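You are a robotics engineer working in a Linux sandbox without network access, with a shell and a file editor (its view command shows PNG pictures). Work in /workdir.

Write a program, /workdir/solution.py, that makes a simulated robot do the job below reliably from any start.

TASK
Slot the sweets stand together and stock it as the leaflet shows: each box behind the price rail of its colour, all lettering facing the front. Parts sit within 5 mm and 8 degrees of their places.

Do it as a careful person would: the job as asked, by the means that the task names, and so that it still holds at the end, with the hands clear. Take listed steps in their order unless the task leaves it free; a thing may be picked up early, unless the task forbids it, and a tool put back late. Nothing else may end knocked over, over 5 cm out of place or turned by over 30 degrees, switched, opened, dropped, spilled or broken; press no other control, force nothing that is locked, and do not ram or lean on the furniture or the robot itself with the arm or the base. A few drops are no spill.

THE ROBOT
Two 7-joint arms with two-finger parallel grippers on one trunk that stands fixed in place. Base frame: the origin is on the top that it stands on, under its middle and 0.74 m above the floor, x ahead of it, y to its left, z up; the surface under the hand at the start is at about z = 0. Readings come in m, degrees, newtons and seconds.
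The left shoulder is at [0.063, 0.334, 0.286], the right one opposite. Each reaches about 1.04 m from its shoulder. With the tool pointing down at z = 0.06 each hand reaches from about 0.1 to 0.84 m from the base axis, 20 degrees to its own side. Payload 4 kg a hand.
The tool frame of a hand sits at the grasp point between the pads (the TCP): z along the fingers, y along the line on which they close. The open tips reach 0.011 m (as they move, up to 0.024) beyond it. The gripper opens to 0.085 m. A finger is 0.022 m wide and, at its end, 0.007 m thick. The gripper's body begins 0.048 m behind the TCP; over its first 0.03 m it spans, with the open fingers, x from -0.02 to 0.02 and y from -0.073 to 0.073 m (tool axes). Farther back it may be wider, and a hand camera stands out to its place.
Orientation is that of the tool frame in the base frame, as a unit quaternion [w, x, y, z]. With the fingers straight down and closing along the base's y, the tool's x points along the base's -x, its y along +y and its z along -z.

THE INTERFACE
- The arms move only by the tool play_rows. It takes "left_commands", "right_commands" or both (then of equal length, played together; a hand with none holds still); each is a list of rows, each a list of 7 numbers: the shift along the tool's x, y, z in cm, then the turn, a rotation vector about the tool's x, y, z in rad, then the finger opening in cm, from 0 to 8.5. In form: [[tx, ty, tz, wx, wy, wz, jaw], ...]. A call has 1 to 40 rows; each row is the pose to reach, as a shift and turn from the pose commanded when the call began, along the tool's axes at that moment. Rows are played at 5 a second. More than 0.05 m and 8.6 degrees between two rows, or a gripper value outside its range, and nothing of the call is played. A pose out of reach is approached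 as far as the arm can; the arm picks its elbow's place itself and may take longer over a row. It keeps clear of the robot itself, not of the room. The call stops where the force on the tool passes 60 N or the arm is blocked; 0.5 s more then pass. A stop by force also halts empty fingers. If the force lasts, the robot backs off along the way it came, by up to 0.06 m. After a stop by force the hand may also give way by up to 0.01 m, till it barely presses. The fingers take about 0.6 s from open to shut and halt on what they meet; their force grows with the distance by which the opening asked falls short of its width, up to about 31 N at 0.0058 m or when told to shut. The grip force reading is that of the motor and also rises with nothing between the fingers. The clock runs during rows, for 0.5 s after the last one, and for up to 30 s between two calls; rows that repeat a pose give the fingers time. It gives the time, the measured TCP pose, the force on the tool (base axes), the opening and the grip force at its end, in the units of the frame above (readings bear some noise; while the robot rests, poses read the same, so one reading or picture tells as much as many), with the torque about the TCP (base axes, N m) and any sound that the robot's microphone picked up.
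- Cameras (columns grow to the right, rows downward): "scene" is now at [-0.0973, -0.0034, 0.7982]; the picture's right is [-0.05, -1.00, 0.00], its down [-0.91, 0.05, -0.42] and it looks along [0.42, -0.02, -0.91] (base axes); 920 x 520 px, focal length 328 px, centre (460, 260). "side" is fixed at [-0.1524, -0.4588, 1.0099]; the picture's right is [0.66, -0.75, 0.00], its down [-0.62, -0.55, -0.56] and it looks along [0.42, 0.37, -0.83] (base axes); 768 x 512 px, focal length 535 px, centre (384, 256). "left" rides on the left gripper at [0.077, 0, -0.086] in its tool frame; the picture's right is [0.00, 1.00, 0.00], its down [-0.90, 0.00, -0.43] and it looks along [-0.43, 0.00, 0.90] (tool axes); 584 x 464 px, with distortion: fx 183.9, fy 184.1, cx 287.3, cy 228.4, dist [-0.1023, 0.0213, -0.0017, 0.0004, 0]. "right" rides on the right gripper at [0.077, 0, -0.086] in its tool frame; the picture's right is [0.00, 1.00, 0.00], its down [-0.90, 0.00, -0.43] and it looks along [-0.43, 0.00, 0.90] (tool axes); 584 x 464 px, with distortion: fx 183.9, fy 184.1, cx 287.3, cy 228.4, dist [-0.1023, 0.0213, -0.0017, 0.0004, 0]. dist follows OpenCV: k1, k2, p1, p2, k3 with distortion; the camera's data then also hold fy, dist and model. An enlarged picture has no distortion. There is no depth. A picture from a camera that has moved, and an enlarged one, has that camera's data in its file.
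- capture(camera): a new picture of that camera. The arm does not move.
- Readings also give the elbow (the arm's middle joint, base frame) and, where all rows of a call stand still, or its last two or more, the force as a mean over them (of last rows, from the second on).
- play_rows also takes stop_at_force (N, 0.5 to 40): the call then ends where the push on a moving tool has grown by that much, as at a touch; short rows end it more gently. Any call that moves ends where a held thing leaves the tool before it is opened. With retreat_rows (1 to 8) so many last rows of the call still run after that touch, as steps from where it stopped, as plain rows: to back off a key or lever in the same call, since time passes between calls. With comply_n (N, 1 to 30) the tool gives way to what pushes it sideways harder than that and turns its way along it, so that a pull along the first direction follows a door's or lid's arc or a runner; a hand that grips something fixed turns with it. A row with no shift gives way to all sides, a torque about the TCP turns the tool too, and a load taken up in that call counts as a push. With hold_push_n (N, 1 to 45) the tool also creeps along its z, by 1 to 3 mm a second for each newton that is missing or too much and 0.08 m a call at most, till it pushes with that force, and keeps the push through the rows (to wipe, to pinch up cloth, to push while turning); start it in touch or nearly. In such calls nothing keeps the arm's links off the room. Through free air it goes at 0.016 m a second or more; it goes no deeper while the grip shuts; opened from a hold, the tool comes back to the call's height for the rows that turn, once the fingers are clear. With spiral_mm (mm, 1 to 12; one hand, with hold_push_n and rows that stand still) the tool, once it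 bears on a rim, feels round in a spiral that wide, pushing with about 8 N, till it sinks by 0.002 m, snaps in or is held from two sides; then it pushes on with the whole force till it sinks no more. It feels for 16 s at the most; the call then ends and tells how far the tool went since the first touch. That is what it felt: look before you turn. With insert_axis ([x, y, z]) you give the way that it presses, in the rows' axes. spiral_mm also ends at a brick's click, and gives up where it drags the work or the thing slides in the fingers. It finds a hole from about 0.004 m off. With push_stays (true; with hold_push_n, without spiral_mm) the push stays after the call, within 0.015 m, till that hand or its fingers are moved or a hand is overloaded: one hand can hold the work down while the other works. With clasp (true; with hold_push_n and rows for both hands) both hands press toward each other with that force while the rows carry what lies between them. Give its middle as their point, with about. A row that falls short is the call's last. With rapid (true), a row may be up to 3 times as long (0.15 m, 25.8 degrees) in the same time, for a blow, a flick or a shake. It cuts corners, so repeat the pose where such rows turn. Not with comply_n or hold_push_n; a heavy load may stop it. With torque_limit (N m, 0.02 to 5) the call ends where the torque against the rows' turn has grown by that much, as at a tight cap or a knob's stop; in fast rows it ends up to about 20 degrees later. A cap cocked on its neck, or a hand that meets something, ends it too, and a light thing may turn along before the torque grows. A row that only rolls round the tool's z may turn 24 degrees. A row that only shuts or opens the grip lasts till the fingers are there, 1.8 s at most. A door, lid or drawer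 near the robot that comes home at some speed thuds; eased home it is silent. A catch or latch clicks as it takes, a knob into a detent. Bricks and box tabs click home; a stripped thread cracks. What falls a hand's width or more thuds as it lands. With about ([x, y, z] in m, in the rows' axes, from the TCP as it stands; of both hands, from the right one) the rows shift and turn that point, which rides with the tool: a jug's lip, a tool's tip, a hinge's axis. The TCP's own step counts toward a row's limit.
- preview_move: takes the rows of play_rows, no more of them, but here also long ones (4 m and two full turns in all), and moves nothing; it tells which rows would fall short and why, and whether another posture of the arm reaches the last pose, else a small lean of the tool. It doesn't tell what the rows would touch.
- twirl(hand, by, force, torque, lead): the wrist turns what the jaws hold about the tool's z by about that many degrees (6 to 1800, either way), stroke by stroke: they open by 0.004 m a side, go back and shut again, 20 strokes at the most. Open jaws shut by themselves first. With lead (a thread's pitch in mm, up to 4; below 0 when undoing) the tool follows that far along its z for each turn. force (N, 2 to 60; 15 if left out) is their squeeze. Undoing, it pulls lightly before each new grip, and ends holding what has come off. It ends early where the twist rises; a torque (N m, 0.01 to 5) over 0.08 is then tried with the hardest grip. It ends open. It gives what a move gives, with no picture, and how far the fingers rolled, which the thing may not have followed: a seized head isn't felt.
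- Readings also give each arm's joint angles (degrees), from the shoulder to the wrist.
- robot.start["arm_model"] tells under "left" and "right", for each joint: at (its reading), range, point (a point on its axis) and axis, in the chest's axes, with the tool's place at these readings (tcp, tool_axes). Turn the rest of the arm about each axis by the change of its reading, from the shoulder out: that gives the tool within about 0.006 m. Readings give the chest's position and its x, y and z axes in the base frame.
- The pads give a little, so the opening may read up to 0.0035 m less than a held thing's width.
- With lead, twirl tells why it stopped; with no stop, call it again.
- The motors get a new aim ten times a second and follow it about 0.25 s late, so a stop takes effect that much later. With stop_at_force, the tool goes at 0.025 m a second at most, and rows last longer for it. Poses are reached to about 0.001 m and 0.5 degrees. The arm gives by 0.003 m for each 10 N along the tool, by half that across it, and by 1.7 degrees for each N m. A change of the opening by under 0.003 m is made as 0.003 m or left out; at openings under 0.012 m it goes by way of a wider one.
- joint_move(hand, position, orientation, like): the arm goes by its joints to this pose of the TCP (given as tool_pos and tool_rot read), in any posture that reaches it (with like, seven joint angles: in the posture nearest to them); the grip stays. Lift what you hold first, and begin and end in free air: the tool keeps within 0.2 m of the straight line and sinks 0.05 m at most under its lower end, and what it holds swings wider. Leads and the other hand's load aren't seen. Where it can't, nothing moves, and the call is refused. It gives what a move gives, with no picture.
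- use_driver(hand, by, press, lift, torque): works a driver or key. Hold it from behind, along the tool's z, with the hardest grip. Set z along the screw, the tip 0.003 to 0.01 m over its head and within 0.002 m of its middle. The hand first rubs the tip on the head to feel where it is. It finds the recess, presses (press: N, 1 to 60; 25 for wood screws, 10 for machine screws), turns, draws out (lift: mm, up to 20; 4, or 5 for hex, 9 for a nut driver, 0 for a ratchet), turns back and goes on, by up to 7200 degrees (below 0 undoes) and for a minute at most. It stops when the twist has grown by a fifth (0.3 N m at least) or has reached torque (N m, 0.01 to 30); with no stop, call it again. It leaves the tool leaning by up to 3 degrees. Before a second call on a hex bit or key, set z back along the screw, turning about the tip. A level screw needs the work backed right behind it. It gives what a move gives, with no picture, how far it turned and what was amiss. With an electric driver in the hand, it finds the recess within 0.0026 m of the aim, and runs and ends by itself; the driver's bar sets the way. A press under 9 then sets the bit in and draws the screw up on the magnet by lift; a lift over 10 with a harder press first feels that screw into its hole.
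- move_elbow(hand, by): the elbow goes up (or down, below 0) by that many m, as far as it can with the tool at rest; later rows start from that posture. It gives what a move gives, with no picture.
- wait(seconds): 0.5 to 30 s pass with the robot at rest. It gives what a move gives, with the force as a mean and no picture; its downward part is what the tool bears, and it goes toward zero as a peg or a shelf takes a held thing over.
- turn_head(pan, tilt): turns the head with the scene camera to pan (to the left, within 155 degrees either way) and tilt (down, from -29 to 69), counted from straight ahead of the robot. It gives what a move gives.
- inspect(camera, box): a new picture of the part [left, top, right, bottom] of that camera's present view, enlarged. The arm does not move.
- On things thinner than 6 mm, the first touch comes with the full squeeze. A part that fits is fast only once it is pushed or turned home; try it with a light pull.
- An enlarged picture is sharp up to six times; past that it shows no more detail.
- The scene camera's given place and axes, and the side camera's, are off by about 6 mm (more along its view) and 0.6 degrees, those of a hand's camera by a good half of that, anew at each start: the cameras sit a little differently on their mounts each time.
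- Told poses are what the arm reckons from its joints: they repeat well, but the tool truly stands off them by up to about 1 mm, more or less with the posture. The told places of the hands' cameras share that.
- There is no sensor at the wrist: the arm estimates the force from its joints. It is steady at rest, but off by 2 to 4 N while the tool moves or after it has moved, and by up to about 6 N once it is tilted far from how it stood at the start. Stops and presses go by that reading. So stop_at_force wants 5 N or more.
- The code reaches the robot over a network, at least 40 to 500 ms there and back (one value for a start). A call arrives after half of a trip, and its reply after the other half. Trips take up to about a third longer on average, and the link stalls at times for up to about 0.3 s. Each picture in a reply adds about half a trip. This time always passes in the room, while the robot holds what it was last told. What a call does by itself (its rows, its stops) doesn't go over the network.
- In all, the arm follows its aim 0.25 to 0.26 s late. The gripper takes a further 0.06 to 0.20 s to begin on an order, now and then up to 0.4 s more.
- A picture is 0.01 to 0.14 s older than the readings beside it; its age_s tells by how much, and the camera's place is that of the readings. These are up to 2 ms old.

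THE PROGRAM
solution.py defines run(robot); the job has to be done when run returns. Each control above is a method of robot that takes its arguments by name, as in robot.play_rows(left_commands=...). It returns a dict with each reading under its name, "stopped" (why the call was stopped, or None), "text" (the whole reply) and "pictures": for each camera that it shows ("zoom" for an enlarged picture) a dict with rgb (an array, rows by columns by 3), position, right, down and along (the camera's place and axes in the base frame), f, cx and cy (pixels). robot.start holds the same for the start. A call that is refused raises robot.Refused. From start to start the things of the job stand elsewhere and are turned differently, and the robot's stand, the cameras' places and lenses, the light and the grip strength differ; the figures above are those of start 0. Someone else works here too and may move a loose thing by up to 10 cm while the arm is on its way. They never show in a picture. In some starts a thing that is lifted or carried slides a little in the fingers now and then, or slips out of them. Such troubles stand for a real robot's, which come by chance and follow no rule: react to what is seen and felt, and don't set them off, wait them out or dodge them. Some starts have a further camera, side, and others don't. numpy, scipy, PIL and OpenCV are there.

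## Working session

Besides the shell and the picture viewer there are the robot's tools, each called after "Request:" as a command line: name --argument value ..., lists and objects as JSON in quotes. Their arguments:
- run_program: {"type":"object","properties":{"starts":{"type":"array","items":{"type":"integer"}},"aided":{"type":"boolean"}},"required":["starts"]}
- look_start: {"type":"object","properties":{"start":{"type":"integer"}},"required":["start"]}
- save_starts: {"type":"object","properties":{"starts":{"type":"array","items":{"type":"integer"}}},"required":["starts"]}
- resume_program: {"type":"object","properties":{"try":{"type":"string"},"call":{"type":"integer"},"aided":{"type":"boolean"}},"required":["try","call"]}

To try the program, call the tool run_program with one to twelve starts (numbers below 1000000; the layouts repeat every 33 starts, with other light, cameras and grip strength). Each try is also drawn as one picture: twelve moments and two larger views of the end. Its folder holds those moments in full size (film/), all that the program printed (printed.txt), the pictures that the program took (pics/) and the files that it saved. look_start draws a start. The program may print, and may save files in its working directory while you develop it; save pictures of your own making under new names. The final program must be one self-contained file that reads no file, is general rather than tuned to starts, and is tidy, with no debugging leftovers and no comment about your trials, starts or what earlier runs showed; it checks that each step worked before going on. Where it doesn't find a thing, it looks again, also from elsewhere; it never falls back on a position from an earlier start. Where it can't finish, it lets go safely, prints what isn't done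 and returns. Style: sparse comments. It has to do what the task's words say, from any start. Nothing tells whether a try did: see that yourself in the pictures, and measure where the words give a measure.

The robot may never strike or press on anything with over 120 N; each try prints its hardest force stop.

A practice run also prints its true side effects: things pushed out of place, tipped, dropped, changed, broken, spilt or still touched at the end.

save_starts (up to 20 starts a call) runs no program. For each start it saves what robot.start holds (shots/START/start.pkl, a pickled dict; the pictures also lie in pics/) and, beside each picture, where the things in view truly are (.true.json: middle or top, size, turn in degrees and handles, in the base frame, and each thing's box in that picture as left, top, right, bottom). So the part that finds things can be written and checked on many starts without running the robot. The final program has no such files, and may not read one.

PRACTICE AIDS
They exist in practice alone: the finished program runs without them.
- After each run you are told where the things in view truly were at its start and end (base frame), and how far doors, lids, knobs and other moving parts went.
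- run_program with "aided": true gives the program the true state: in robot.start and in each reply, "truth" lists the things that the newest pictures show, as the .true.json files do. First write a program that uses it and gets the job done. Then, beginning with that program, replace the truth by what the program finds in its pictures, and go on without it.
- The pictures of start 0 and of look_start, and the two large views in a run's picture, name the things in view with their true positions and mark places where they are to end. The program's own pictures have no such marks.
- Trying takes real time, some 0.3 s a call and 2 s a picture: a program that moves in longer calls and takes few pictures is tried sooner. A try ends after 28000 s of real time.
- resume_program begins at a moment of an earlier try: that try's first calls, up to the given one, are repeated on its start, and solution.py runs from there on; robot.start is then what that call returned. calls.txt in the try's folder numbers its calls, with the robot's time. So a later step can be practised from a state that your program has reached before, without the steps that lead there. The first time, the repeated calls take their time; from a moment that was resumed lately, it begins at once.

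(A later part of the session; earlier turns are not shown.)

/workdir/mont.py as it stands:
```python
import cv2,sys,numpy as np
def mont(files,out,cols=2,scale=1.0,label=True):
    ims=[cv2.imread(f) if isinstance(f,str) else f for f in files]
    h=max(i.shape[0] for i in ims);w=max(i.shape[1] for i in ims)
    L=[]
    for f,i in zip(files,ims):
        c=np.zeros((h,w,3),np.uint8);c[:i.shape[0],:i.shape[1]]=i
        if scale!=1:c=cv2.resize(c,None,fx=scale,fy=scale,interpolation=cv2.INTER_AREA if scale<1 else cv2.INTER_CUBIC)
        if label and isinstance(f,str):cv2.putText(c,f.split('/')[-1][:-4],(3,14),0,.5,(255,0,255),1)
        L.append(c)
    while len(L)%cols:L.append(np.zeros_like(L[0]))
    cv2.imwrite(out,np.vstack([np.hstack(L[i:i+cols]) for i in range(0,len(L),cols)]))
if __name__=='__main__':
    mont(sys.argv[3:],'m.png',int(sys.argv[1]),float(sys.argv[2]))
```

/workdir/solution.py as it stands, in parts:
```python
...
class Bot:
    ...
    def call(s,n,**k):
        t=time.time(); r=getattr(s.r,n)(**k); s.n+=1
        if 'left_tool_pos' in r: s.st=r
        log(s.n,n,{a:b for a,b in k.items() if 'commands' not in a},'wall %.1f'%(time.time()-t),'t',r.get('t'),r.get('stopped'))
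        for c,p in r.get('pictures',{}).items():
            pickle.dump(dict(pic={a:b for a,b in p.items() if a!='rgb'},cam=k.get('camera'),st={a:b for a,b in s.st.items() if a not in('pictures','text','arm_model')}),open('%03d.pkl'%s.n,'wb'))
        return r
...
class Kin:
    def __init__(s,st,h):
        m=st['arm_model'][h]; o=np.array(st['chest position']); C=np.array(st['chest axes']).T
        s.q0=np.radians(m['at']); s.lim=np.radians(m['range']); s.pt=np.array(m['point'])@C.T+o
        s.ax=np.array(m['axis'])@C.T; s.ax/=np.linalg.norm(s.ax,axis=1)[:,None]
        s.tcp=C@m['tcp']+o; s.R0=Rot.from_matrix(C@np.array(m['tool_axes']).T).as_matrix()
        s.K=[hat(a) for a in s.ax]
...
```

```bash
mkdir -p /workdir/src && cd /workdir/src && cat > p1_geom.py <<'E'
"""Assembles and stocks the sweets stand. Lengths are in mm, angles in degrees, poses are 4x4 matrices."""
import itertools

import cv2
import numpy as np
from numpy.linalg import inv, norm
from scipy.spatial.transform import Rotation

HANDS = ('left', 'right')
X, Y, Z = np.eye(3)


# ---------------------------------------------------------------- geometry

def pose(p=(0, 0, 0), R=None):
    T = np.eye(4)
    T[:3, 3] = p
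    if R is not None:
        T[:3, :3] = R
    return T


def shift(x=0., y=0., z=0.):
    return pose((x, y, z))


def turn(axis, angle):
    return pose(R=Rotation.from_rotvec(np.radians(angle) * np.asarray(axis, float)).as_matrix())


def twist(v):
    """Pose (or poses) from a shift and a rotation vector."""
    v = np.asarray(v, float)
    T = np.zeros(v.shape[:-1] + (4, 4))
    T[..., :3, :3] = Rotation.from_rotvec(np.radians(v[..., 3:])).as_matrix()
    T[..., :3, 3] = v[..., :3]
    T[..., 3, 3] = 1
    return T


def untwist(T):
    return np.r_[T[:3, 3], np.degrees(Rotation.from_matrix(T[:3, :3]).as_rotvec())]


def apart(A, B):
    v = untwist(inv(A) @ B)
    return norm(v[:3]), norm(v[3:])


def apply(T, P):
    return np.asarray(P, float) @ T[:3, :3].T + T[:3, 3]


def unit(v):
    return v / np.maximum(norm(v, axis=-1, keepdims=True), 1e-9)


def heading(T):
    return np.degrees(np.arctan2(T[1, 0] - T[0, 1], T[0, 0] + T[1, 1]))


def flat(x, y, z, yaw):
    return shift(x, y, z) @ turn(Z, yaw)


def chain(a, b, n):
    """Spheres (x, y, z, radius) from a to b."""
    return np.linspace(np.asarray(a, float), np.asarray(b, float), n, axis=-2)


class Solid:
    """A set of oriented boxes."""

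    def __init__(self, c, R, h):
        self.c, self.R, self.h = c, R, h

    @classmethod
    def of(cls, *spans):
        s = np.array(spans, float).reshape(-1, 3, 2)
        return cls(s.mean(2), np.tile(np.eye(3), (len(s), 1, 1)), abs(s[..., 1] - s[..., 0]) / 2)

    @classmethod
    def join(cls, solids):
        solids = [cls.of(), *solids]
        return cls(*(np.concatenate([getattr(s, k) for s in solids]) for k in 'cRh'))

    def at(self, T):
        T = np.reshape(T, (-1, 1, 4, 4))
        c = (T[..., :3, :3] @ self.c[..., None])[..., 0] + T[..., :3, 3]
        return Solid(c.reshape(-1, 3), (T[..., :3, :3] @ self.R).reshape(-1, 3, 3), np.tile(self.h, (len(T), 1)))

    def grown(self, by):
        return Solid(self.c, self.R, np.maximum(self.h + by, .1))

    def corners(self):
        signs = np.array(list(itertools.product((-1, 1), repeat=3)))
        return (self.c[:, None] + (signs * self.h[:, None]) @ self.R.transpose(0, 2, 1)).reshape(-1, 3)

    def local(self, P):
        return (P[None] - self.c[:, None]) @ self.R

    def distance(self, P):
        """Signed distance of each point from each box."""
        q = abs(self.local(P)) - self.h[:, None]
        return norm(np.maximum(q, 0), axis=2) + np.minimum(q.max(2), 0)

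    def gap_to_spheres(self, S):
        return (self.distance(S[:, :3]) - S[:, 3]).min(initial=np.inf)

    def gap(self, other, enough=40.):
        j, i = np.nonzero(other.distance(self.c) - norm(self.h, axis=1) < enough)
        if not len(i):
            return enough
        A, B = self.R[i], other.R[j]
        a, b = A.transpose(0, 2, 1), B.transpose(0, 2, 1)
        axes = np.concatenate([a, b, unit(np.cross(a[:, :, None], b[:, None]).reshape(-1, 9, 3))], 1)
        sep = (abs(axes @ (other.c[j] - self.c[i])[..., None]) - abs(axes @ A) @ self.h[i][..., None]
               - abs(axes @ B) @ other.h[j][..., None])[..., 0]
        sep[norm(axes, axis=2) < .5] = -np.inf
        return min(enough, sep.max(1).min())

    def hides(self, eye, P):
        o = self.local(eye[None])
        d = self.local(P) - o
        d = np.where(abs(d) < 1e-9, 1e-9, d)
        mid, half = -o / d, self.h[:, None] / abs(d)
        near, far = (mid - half).max(2), (mid + half).min(2)
        return ((near < far) & (near > 0) & (near < 1)).any(0)


def spheres_hide(S, eye, P):
    d = P - eye
    length = norm(d, axis=1)
    c = S[:, :3] - eye
    along = np.clip(c @ (d / length[:, None]).T, 0, length)
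    return (((c ** 2).sum(1)[:, None] - along ** 2 < S[:, 3:] ** 2) & (along > 0)).any(0)


def sphere_gap(A, B):
    return (norm(A[:, None, :3] - B[:, :3], axis=2) - A[:, 3:] - B[:, 3]).min()


# ---------------------------------------------------------------- the parts
# Each part's frame is the stand's: x from the front to the back, z up, the origin in the middle of its foot.
# An edge is its two ends, the normals of its two faces and the widths of those faces.

BASE_TOP, SLOT_DEPTH, SIDE_Y = 22., 14., 98.
STEP_X, STEP_Z, TAB_HEIGHT = (-72., -12., 48.), (30., 66., 102.), 15.
POST_X, POST_TOP, HEADER_FOOT = 91., 200., 170.
SHELF_TOP, GROOVE_X, GROOVE_DEPTH = 12., -21.5, 8.
POCKET_X, POCKET_PITCH, POCKET_DEPTH = 5., 62., 6.
ROW_COLOURS = ('red', 'green', 'blue')


def edge(a, b, n1, n2, w1, w2):
    return np.r_[a, b, n1, n2, w1, w2]


def prism(outline, u, v, thickness):
    """Edges of a plate whose outline runs counter-clockwise in the u-v plane."""
    P = np.array(outline, float) @ [u, v]
    w = np.cross(u, v)
    d = np.roll(P, -1, 0) - P
    n, length, half = np.cross(unit(d), w), norm(d, axis=1), w * thickness / 2
    edges = []
    for i, p in enumerate(P):
        if length[i] > 5:
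            edges += [edge(p + s * half, p + d[i] + s * half, n[i], s * w, thickness, 20) for s in (-1, 1)]
        if np.cross(d[i - 1], d[i]) @ w > 0:
            edges.append(edge(p - half, p + half, n[i - 1], n[i], length[i - 1], length[i]))
    return edges


def block(x, y, z):
    return prism([(-x / 2, 0), (x / 2, 0), (x / 2, z), (-x / 2, z)], X, Z, y)


def rim(x0, x1, y0, y1, z, depth):
    """Edges round a recess in a top face; one without depth is a printed patch."""
    P = np.array([(x0, y0, z), (x1, y0, z), (x1, y1, z), (x0, y1, z)], float)
    return [edge(a, b, Z, np.cross(Z, unit(b - a)), 20, depth) for a, b in zip(P, np.roll(P, -1, 0))]


def side_outline():
    out = [(-102, 0), (102, 0), (102, POST_TOP), (96.8, POST_TOP), (94.3, 196), (94.3, 185), (87.7, 185),
           (87.7, 196), (85.2, POST_TOP), (80, POST_TOP), (80, STEP_Z[2])]
    for x, z, below in zip(STEP_X[::-1], STEP_Z[::-1], (STEP_Z[1], STEP_Z[0], None)):
        top = z + TAB_HEIGHT
        out += [(x + 8, z), (x + 8, top - 1.5), (x + 6.5, top), (x - 6.5, top), (x - 8, top - 1.5), (x - 8, z),
                (x - 30, z)] + ([(x - 30, below)] if below else [])
    return out


def header_outline():
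    out = [(-115, 0)]
    for y in (-SIDE_Y, SIDE_Y):
        out += [(y - 6.8, 0), (y - 4.8, 3), (y - 4.8, 15), (y + 4.8, 15), (y + 4.8, 3), (y + 6.8, 0)]
    return out + [(115, 0), (115, 62), (-115, 62)]


class Shape:
    def __init__(self, edges, *spans):
        self.solid = Solid.of(*spans)
        corners = self.solid.corners()
        self.size = np.ptp(corners, axis=0)
        self.centre = corners.min(0) + self.size / 2
        edges = np.array(edges)
        lengths = norm(edges[:, 3:6] - edges[:, :3], axis=1)
        counts = np.clip(np.round(1.4 * np.sqrt(lengths)), 3, 18).astype(int)
        t = np.concatenate([(np.arange(n) + 1) / (n + 1) for n in counts])[:, None]
        e = np.repeat(edges, counts, 0)
        self.points = e[:, :3] * (1 - t) + e[:, 3:6] * t
        self.along = unit(e[:, 3:6] - e[:, :3])
        self.normals = e[:, 6:12].reshape(-1, 2, 3)
        self.widths = e[:, 12:]
        self.index = np.repeat(np.arange(len(edges)), counts)  #D
        self.edges = edges  #D


SHAPES = {
    'base': Shape(block(224, 240, BASE_TOP) + rim(-110, -100, -85, 85, BASE_TOP, 0)
                  + [e for y in (-SIDE_Y, SIDE_Y) for e in rim(-102.7, 102.7, y - 4.6, y + 4.6, BASE_TOP, SLOT_DEPTH)],
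                  (-112, 112, -120, 120, 0, BASE_TOP)),
    'side': Shape(prism(side_outline(), X, Z, 8),
                  *[(x - 30, 102, -4, 4, 0, z) for x, z in zip(STEP_X, STEP_Z)],
                  *[(x - 8, x + 8, -4, 4, z, z + TAB_HEIGHT) for x, z in zip(STEP_X, STEP_Z)],
                  (80, 102, -4, 4, 102, 185), (80, 86, -4, 4, 185, POST_TOP), (96, 102, -4, 4, 185, POST_TOP)),
    'shelf': Shape(block(56, 220, SHELF_TOP) + rim(-24, -19, -85.7, 85.7, SHELF_TOP, GROOVE_DEPTH)
                   + [e for y in (-SIDE_Y, SIDE_Y) for e in rim(-8.7, 8.7, y - 4.75, y + 4.75, SHELF_TOP, SHELF_TOP)]
                   + [e for y in (-POCKET_PITCH, 0, POCKET_PITCH)
                      for e in rim(-11.15, 21.15, y - 21.15, y + 21.15, SHELF_TOP, POCKET_DEPTH)],
                   (-28, 28, -110, 110, 0, SHELF_TOP)),
    'header': Shape(prism(header_outline(), Y, Z, 5), (-2.5, 2.5, -115, 115, 15, 62), (-2.5, 2.5, -91, 91, 0, 15),
                    (-2.5, 2.5, -115, -105, 0, 15), (-2.5, 2.5, 105, 115, 0, 15)),
    'rail': Shape(block(4, 170, 26), (-2, 2, -85, 85, 0, 26)),
    'box': Shape(block(30, 40, 56), (-15, 15, -20, 20, 0, 56)),
}


class Part:
    def __init__(self, kind, colour, T):
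        self.kind, self.colour, self.T = kind, colour, T
        self.shape = SHAPES[kind]
        self.seat = None

    def __str__(self):
        return f'{self.colour} {self.kind}'

    def solid(self):
        return self.shape.solid.at(self.T)

    def centre(self):
        return apply(self.T, self.shape.centre)


# ---------------------------------------------------------------- the robot's body

MAST = np.vstack([chain((0, 0, 10, 48), (0, 0, 100, 42), 3), chain((50, 0, 55, 32), (50, 0, 95, 32), 2),
                  chain((-20, 0, 120, 36), (-155, 0, 740, 36), 14), [(-130, 0, 820, 90)]])


def tip_reach(width):
    """How far the fingertips stand beyond the tool's origin at this opening."""
    return np.interp(width, (24, 40, 56, 70, 85), (24, 22.5, 20, 16.5, 11))


def hand_solid(width):
    w, tip = width / 2, tip_reach(width)
    ky, kz = (np.interp(width, (0, 24, 40, 56, 85), v) for v in ((62, 66, 67.5, 68.5, 69), (-62, -69, -74, -79, -87)))
    spans = [(-19.5, 19.5, -25, 25, -70, -46), (-19.5, 19.5, -42, 42, -100, -62), (-38, 38, -38, 38, -170, -100),
             (-55, -31, -15, 15, -120, -83), (64, 100, -14, 14, -115, -83), (35, 70, -10, 10, -125, -100),
             (35, 80, -47, 47, -170, -135), (-19.5, 19.5, -w - 16, w + 16, -70, tip - 45)]
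    for s in (-1, 1):
        spans += [(-11, 11, s * w, s * (w + 7.5), tip - 8, tip), (-11, 11, s * w, s * (w + 13), tip - 40, tip - 6),
                  (-14, 14, s * w, s * (w + 23), tip - 50, tip - 34), (-14, 14, s * w, s * (w + 32), kz, tip - 41),
                  (-14, 14, s * 20, s * (w + 32 + ky) / 2, kz, (tip - 41 + kz) / 2 + 8),
                  (-14, 14, s * 20, s * ky, kz - 12, kz + 9)]
    return Solid.of(*spans)


class Kinematics:
    def __init__(self, start, hand):
        model = start['arm_model'][hand]
        chest = pose(1000 * np.array(start['chest position']), np.array(start['chest axes']).T)
        self.zero = np.array(model['at'])
        self.limit = np.array(model['range'])
        self.points = apply(chest, 1000 * np.array(model['point']))
        self.axes = unit(np.array(model['axis']) @ chest[:3, :3].T)
        self.hats = np.array([np.cross(np.eye(3), a) for a in self.axes])
        self.tool = chest @ pose(1000 * np.array(model['tcp']),
                                 Rotation.from_matrix(np.array(model['tool_axes']).T).as_matrix())

    def forward(self, q):
        """Tool poses, joint points and joint axes for rows of joint angles."""
        d = np.radians(np.atleast_2d(q) - self.zero)[..., None, None]
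        steps = np.eye(3) + np.sin(d) * self.hats + (1 - np.cos(d)) * (self.hats @ self.hats)
        M = np.tile(np.eye(4), (len(d), 1, 1))
        P, A = np.empty((2, len(d), 7, 3))
        for i in range(7):
            P[:, i] = M[:, :3, :3] @ self.points[i] + M[:, :3, 3]
            A[:, i] = M[:, :3, :3] @ self.axes[i]
            M[:, :3, :3] = M[:, :3, :3] @ steps[:, i]
            M[:, :3, 3] = P[:, i] - M[:, :3, :3] @ self.points[i]
        return M @ self.tool, P, A

    def solve(self, T, q, keep_swivel=False, rounds=14):
        """Joint angles near q that reach T, and whether they do."""
        q = np.array(q, float, ndmin=2)
        for _ in range(rounds):
            now, P, A = self.forward(q)
            spin = Rotation.from_matrix(T[..., :3, :3] @ now[:, :3, :3].transpose(0, 2, 1)).as_rotvec()
            e = np.c_[T[..., :3, 3] - now[:, :3, 3], 300 * spin]
            if abs(e).max() < .1:
                break
            J = np.concatenate([np.cross(A, now[:, None, :3, 3] - P), 300 * A], 2)
            if keep_swivel:
                J[:, 2] = 0
            step = (J @ np.linalg.solve(J.transpose(0, 2, 1) @ J + 30 * np.eye(6), e[..., None]))[..., 0]
            q += np.degrees(step * np.minimum(1, .6 / np.maximum(abs(step).max(1, keepdims=True), 1e-9)))
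        return q, norm(e, axis=1) < .5

    def margin(self, q):
        """Degrees to the nearest joint limit or stretched-out elbow."""
        q = np.atleast_2d(q)
        return np.minimum(np.minimum(q - self.limit[:, 0], self.limit[:, 1] - q).min(1), q[:, 3] - 12)

    def postures(self, T):
        wrist = apply(T, (0, 0, -309)) - self.points[1]
        if not 245 < norm(wrist) < 730:
            return np.zeros((0, 7))
        swivels = np.array([0, -20, 20, -40, 40, -65, 65])
        q = np.tile([np.degrees(np.arctan2(wrist[1], wrist[0])) * np.sign(self.axes[0, 2]), 20, 0, 95, 0, 60, 0],
                    (len(swivels), 1))
        q[:, 2] = swivels
        now, _, A = self.forward(q)
        x = now[:, :3, 0]
        q[:, 6] = np.degrees(np.arctan2((np.cross(x, T[:3, 0]) * A[:, 6]).sum(1), x @ T[:3, 0]))
        q, ok = self.solve(T, q, keep_swivel=True)
        q = (q[ok] + 180) % 360 - 180
        return q[self.margin(q) > 3]

    def spheres(self, q):
        """The column, the upper arm, the forearm and the wrist as spheres, for each row of q."""
        P = self.forward(q)[1]

        def at(i, r):
            return np.c_[P[:, i], np.full(len(P), r)]
        foot = at(0, 48) * (1, 1, 0, 1)
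        return np.concatenate([chain(foot, at(0, 48), 5), chain(at(0, 50), at(1, 58), 4), chain(at(1, 54), at(3, 54), 10),
                               chain(at(3, 52), at(5, 46), 8), chain(at(5, 48), at(6, 44), 5)], 1)
E
cat > /workdir/build.py <<'E'
import sys,re,glob
def source(dev=True):
    s='\n\n'.join(open(f).read() for f in sorted(glob.glob('/workdir/src/p*.py')))
    if not dev: s=''.join(l for l in s.splitlines(True) if not l.rstrip().endswith('#D'))
    return s
if __name__=='__main__':
    mode=sys.argv[1] if len(sys.argv)>1 else 'dev'
    if mode=='final': open('/workdir/solution.py','w').write(source(False))
    else:
        open('/workdir/sol.py','w').write(source()+'\n\ndef note(*a): pass\ndef keep(*a,**k): pass\n')
        if mode!='lib': open('/workdir/solution.py','w').write(source()+'\n\n'+open('/workdir/src/dev.py').read()+(open(sys.argv[2]).read() if len(sys.argv)>2 else ''))
E
cd /workdir && python3 build.py lib && cat runs/005_start7/log.txt | grep -v err | cut -c1-140 | head -50; ls runs/005_start7/*.pkl | tr '\n' ' '
```

```text
1 joint_move {'hand': 'right', 'position': [0.45, -0.35, 0.36], 'orientation': [0.0, 0.2588190451025207, 0.9659258262890682, 0.0], 'like': [
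   q [-0.8, 10.4, 3.0, 85.0, -0.6, 84.5, 153.9] [-0.4 -0.4  0.3]
2 play_rows {} wall 3.2 t 4.7 None
3 inspect {'camera': 'left', 'box': [153, 45, 421, 261]} wall 1.1 t None None
4 play_rows {} wall 2.9 t 6.1 None
5 inspect {'camera': 'left', 'box': [206, 94, 368, 232]} wall 1.4 t None None
6 play_rows {} wall 4.1 t 8.4 None
7 inspect {'camera': 'left', 'box': [151, 1, 402, 278]} wall 1.1 t None None
8 play_rows {} wall 4.9 t 11.2 None
9 inspect {'camera': 'left', 'box': [153, 10, 403, 274]} wall 1.5 t None None
10 play_rows {} wall 3.0 t 12.9 None
11 inspect {'camera': 'left', 'box': [164, 68, 411, 228]} wall 1.1 t None None
12 play_rows {} wall 3.6 t 14.9 None
13 inspect {'camera': 'left', 'box': [178, 71, 362, 266]} wall 1.1 t None None
14 play_rows {} wall 4.3 t 17.3 None
15 inspect {'camera': 'left', 'box': [211, 68, 396, 264]} wall 1.4 t None None
16 play_rows {} wall 4.4 t 19.9 None
17 joint_move {'hand': 'left', 'position': [0.42, 0.09840089382889511, 0.38479618257901327], 'orientation': [0.4377655297485443, 0.555302927
   q [-14.4, 20.6, -4.4, 114.8, -72.1, 86.5, -44.3] [ 0.5 -0.  -0.1]
18 joint_move {'hand': 'right', 'position': [0.42, -0.2, 0.25], 'orientation': [0.0, 0.7009092642998509, 0.7132504491541816, 0.0], 'like': [
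   q [16.6, 13.9, -4.0, 101.6, 1.2, 64.7, 70.2] [ 0.2  0.2 -0.6]
19 play_rows {} wall 1.8 t 36.9 None
20 wait {'seconds': 0.6} wall 2.6 t 38.1 None
21 inspect {'camera': 'left', 'box': [218, 120, 356, 269]} wall 1.2 t None None
22 play_rows {} wall 2.5 t 39.4 None
23 wait {'seconds': 0.6} wall 1.9 t 40.6 None
24 inspect {'camera': 'left', 'box': [218, 120, 356, 269]} wall 1.1 t None None
25 play_rows {} wall 2.3 t 42.0 None
26 wait {'seconds': 0.6} wall 2.8 t 43.1 None
27 inspect {'camera': 'left', 'box': [218, 120, 356, 269]} wall 1.0 t None None
28 play_rows {} wall 2.2 t 44.4 None
29 wait {'seconds': 0.6} wall 1.9 t 45.6 None
30 inspect {'camera': 'left', 'box': [218, 120, 356, 269]} wall 1.0 t None None
31 play_rows {} wall 2.2 t 47.0 None
32 wait {'seconds': 0.6} wall 1.5 t 48.1 None
33 inspect {'camera': 'left', 'box': [218, 120, 356, 269]} wall 1.2 t None None
34 play_rows {} wall 5.5 t 51.2 None
35 inspect {'camera': 'left', 'box': [218, 120, 356, 269]} wall 1.0 t None None
36 play_rows {} wall 1.9 t 52.5 None
37 wait {'seconds': 0.6} wall 1.4 t 53.6 None
38 inspect {'camera': 'left', 'box': [218, 120, 356, 269]} wall 1.1 t None None
39 play_rows {} wall 3.1 t 56.5 None
40 play_rows {} wall 1.5 t 57.8 None
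41 play_rows {} wall 0.8 t 58.6 None
42 inspect {'camera': 'right', 'box': [233, 10, 341, 311]} wall 0.9 t None None
43 play_rows {'stop_at_force': 10} wall 3.1 t 61.2 stopped in row 2 (right hand): the force on the tool changed by as much as was asked; the
44 play_rows {} wall 3.3 t 62.5 None
45 capture {'camera': 'right'} wall 1.1 t None None
46 play_rows {} wall 2.6 t 63.5 None
47 play_rows {} wall 4.0 t 65.3 None
runs/005_start7/003.pkl runs/005_start7/005.pkl runs/005_start7/007.pkl runs/005_start7/009.pkl runs/005_start7/011.pkl runs/005_start7/013.pkl runs/005_start7/015.pkl runs/005_start7/021.pkl runs/005_start7/024.pkl runs/005_start7/027.pkl runs/005_start7/030.pkl runs/005_start7/033.pkl runs/005_start7/035.pkl runs/005_start7/038.pkl runs/005_start7/042.pkl runs/005_start7/045.pkl runs/005_start7/049.pkl runs/005_start7/050.pkl runs/005_start7/051.pkl runs/005_start7/052.pkl runs/005_start7/053.pkl runs/005_start7/054.pkl runs/005_start7/064.pkl runs/005_start7/067.pkl runs/005_start7/071.pkl runs/005_start7/072.pkl runs/005_start7/073.pkl runs/005_start7/074.pkl runs/005_start7/084.pkl runs/005_start7/087.pkl runs/005_start7/091.pkl runs/005_start7/092.pkl runs/005_start7/093.pkl runs/005_start7/094.pkl 
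```

```bash
cd /workdir && cat > t_over.py <<'E'
from sol import *
import pickle,json
from mont import mont
def view(png):
    d=json.load(open(png[:-4]+'.json')); u,_,v=np.linalg.svd(np.array([d['right'],d['down'],d['along']]).T)
    return cv2.imread(png),pose(1000*np.array(d['position']),u@v),d
def tool(st,h):
    q=st[h+'_tool_rot']; return pose(1000*np.array(st[h+'_tool_pos']),Rotation.from_quat([*q[1:],q[0]]).as_matrix())
def outline(im,C,d,fn,col):
    h,w=im.shape[:2]; u,v=np.meshgrid(np.arange(0,w,2),np.arange(0,h,2))
    if 'dist' in d:
        xy=cv2.undistortPointsIter(np.c_[u.ravel(),v.ravel()].astype(float)[:,None],np.array([[d['f'],0,d['cx']],[0,d['fy'],d['cy']],[0,0,1]]),np.array(d['dist']),None,None,(3,50,1e-6))[:,0]
    else: xy=np.c_[(u.ravel()-d['cx'])/d['f'],(v.ravel()-d['cy'])/d['f']]
    P=apply(C,np.c_[xy,np.ones(len(xy))]*1500)
    m=np.concatenate([fn(C[:3,3],P[i:i+10000]) for i in range(0,len(P),10000)]).reshape(u.shape).astype(np.uint8)
    m=cv2.resize(m,(w,h),interpolation=cv2.INTER_NEAREST)
    cv2.drawContours(im,cv2.findContours(m,cv2.RETR_LIST,cv2.CHAIN_APPROX_NONE)[0],-1,col,1)
ims=[]
for n,f in [(21,'026_zoom'),(24,'029_zoom'),(27,'033_zoom'),(33,'040_zoom'),(35,'042_zoom'),(45,'054_right')]:
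    st=pickle.load(open('runs/005_start7/%03d.pkl'%n,'rb'))['st']; im,C,d=view(f'runs/005_start7/pics/{f}.png')
    im=cv2.convertScaleAbs(im,alpha=1.4,beta=10)
    outline(im,C,d,hand_solid(st['right_grip_width']*1000).at(tool(st,'right')).hides,(0,255,255)); ims.append(im)
st=pickle.load(open('shots/0/start.pkl','rb'))
import glob
for cam in('left','scene','side'):
    im,C,d=view(glob.glob(f'shots/0/pics/*{cam}.png')[0])
    for h in HANDS:
        k=Kinematics(st,h); S=k.spheres(st[h+'_joint angles'])[0]
        if h!=cam: outline(im,C,d,lambda e,P:spheres_hide(S,e,P),(255,0,255))
        outline(im,C,d,hand_solid(85).at(tool(st,h)).hides,(0,255,255))
    outline(im,C,d,lambda e,P:spheres_hide(MAST[:-1],e,P),(0,255,0)); ims.append(im)
mont(ims[:6],'m.png',3); mont(ims[6:],'m1.png',2)
E
python3 t_over.py
```

```text
(no output)
```

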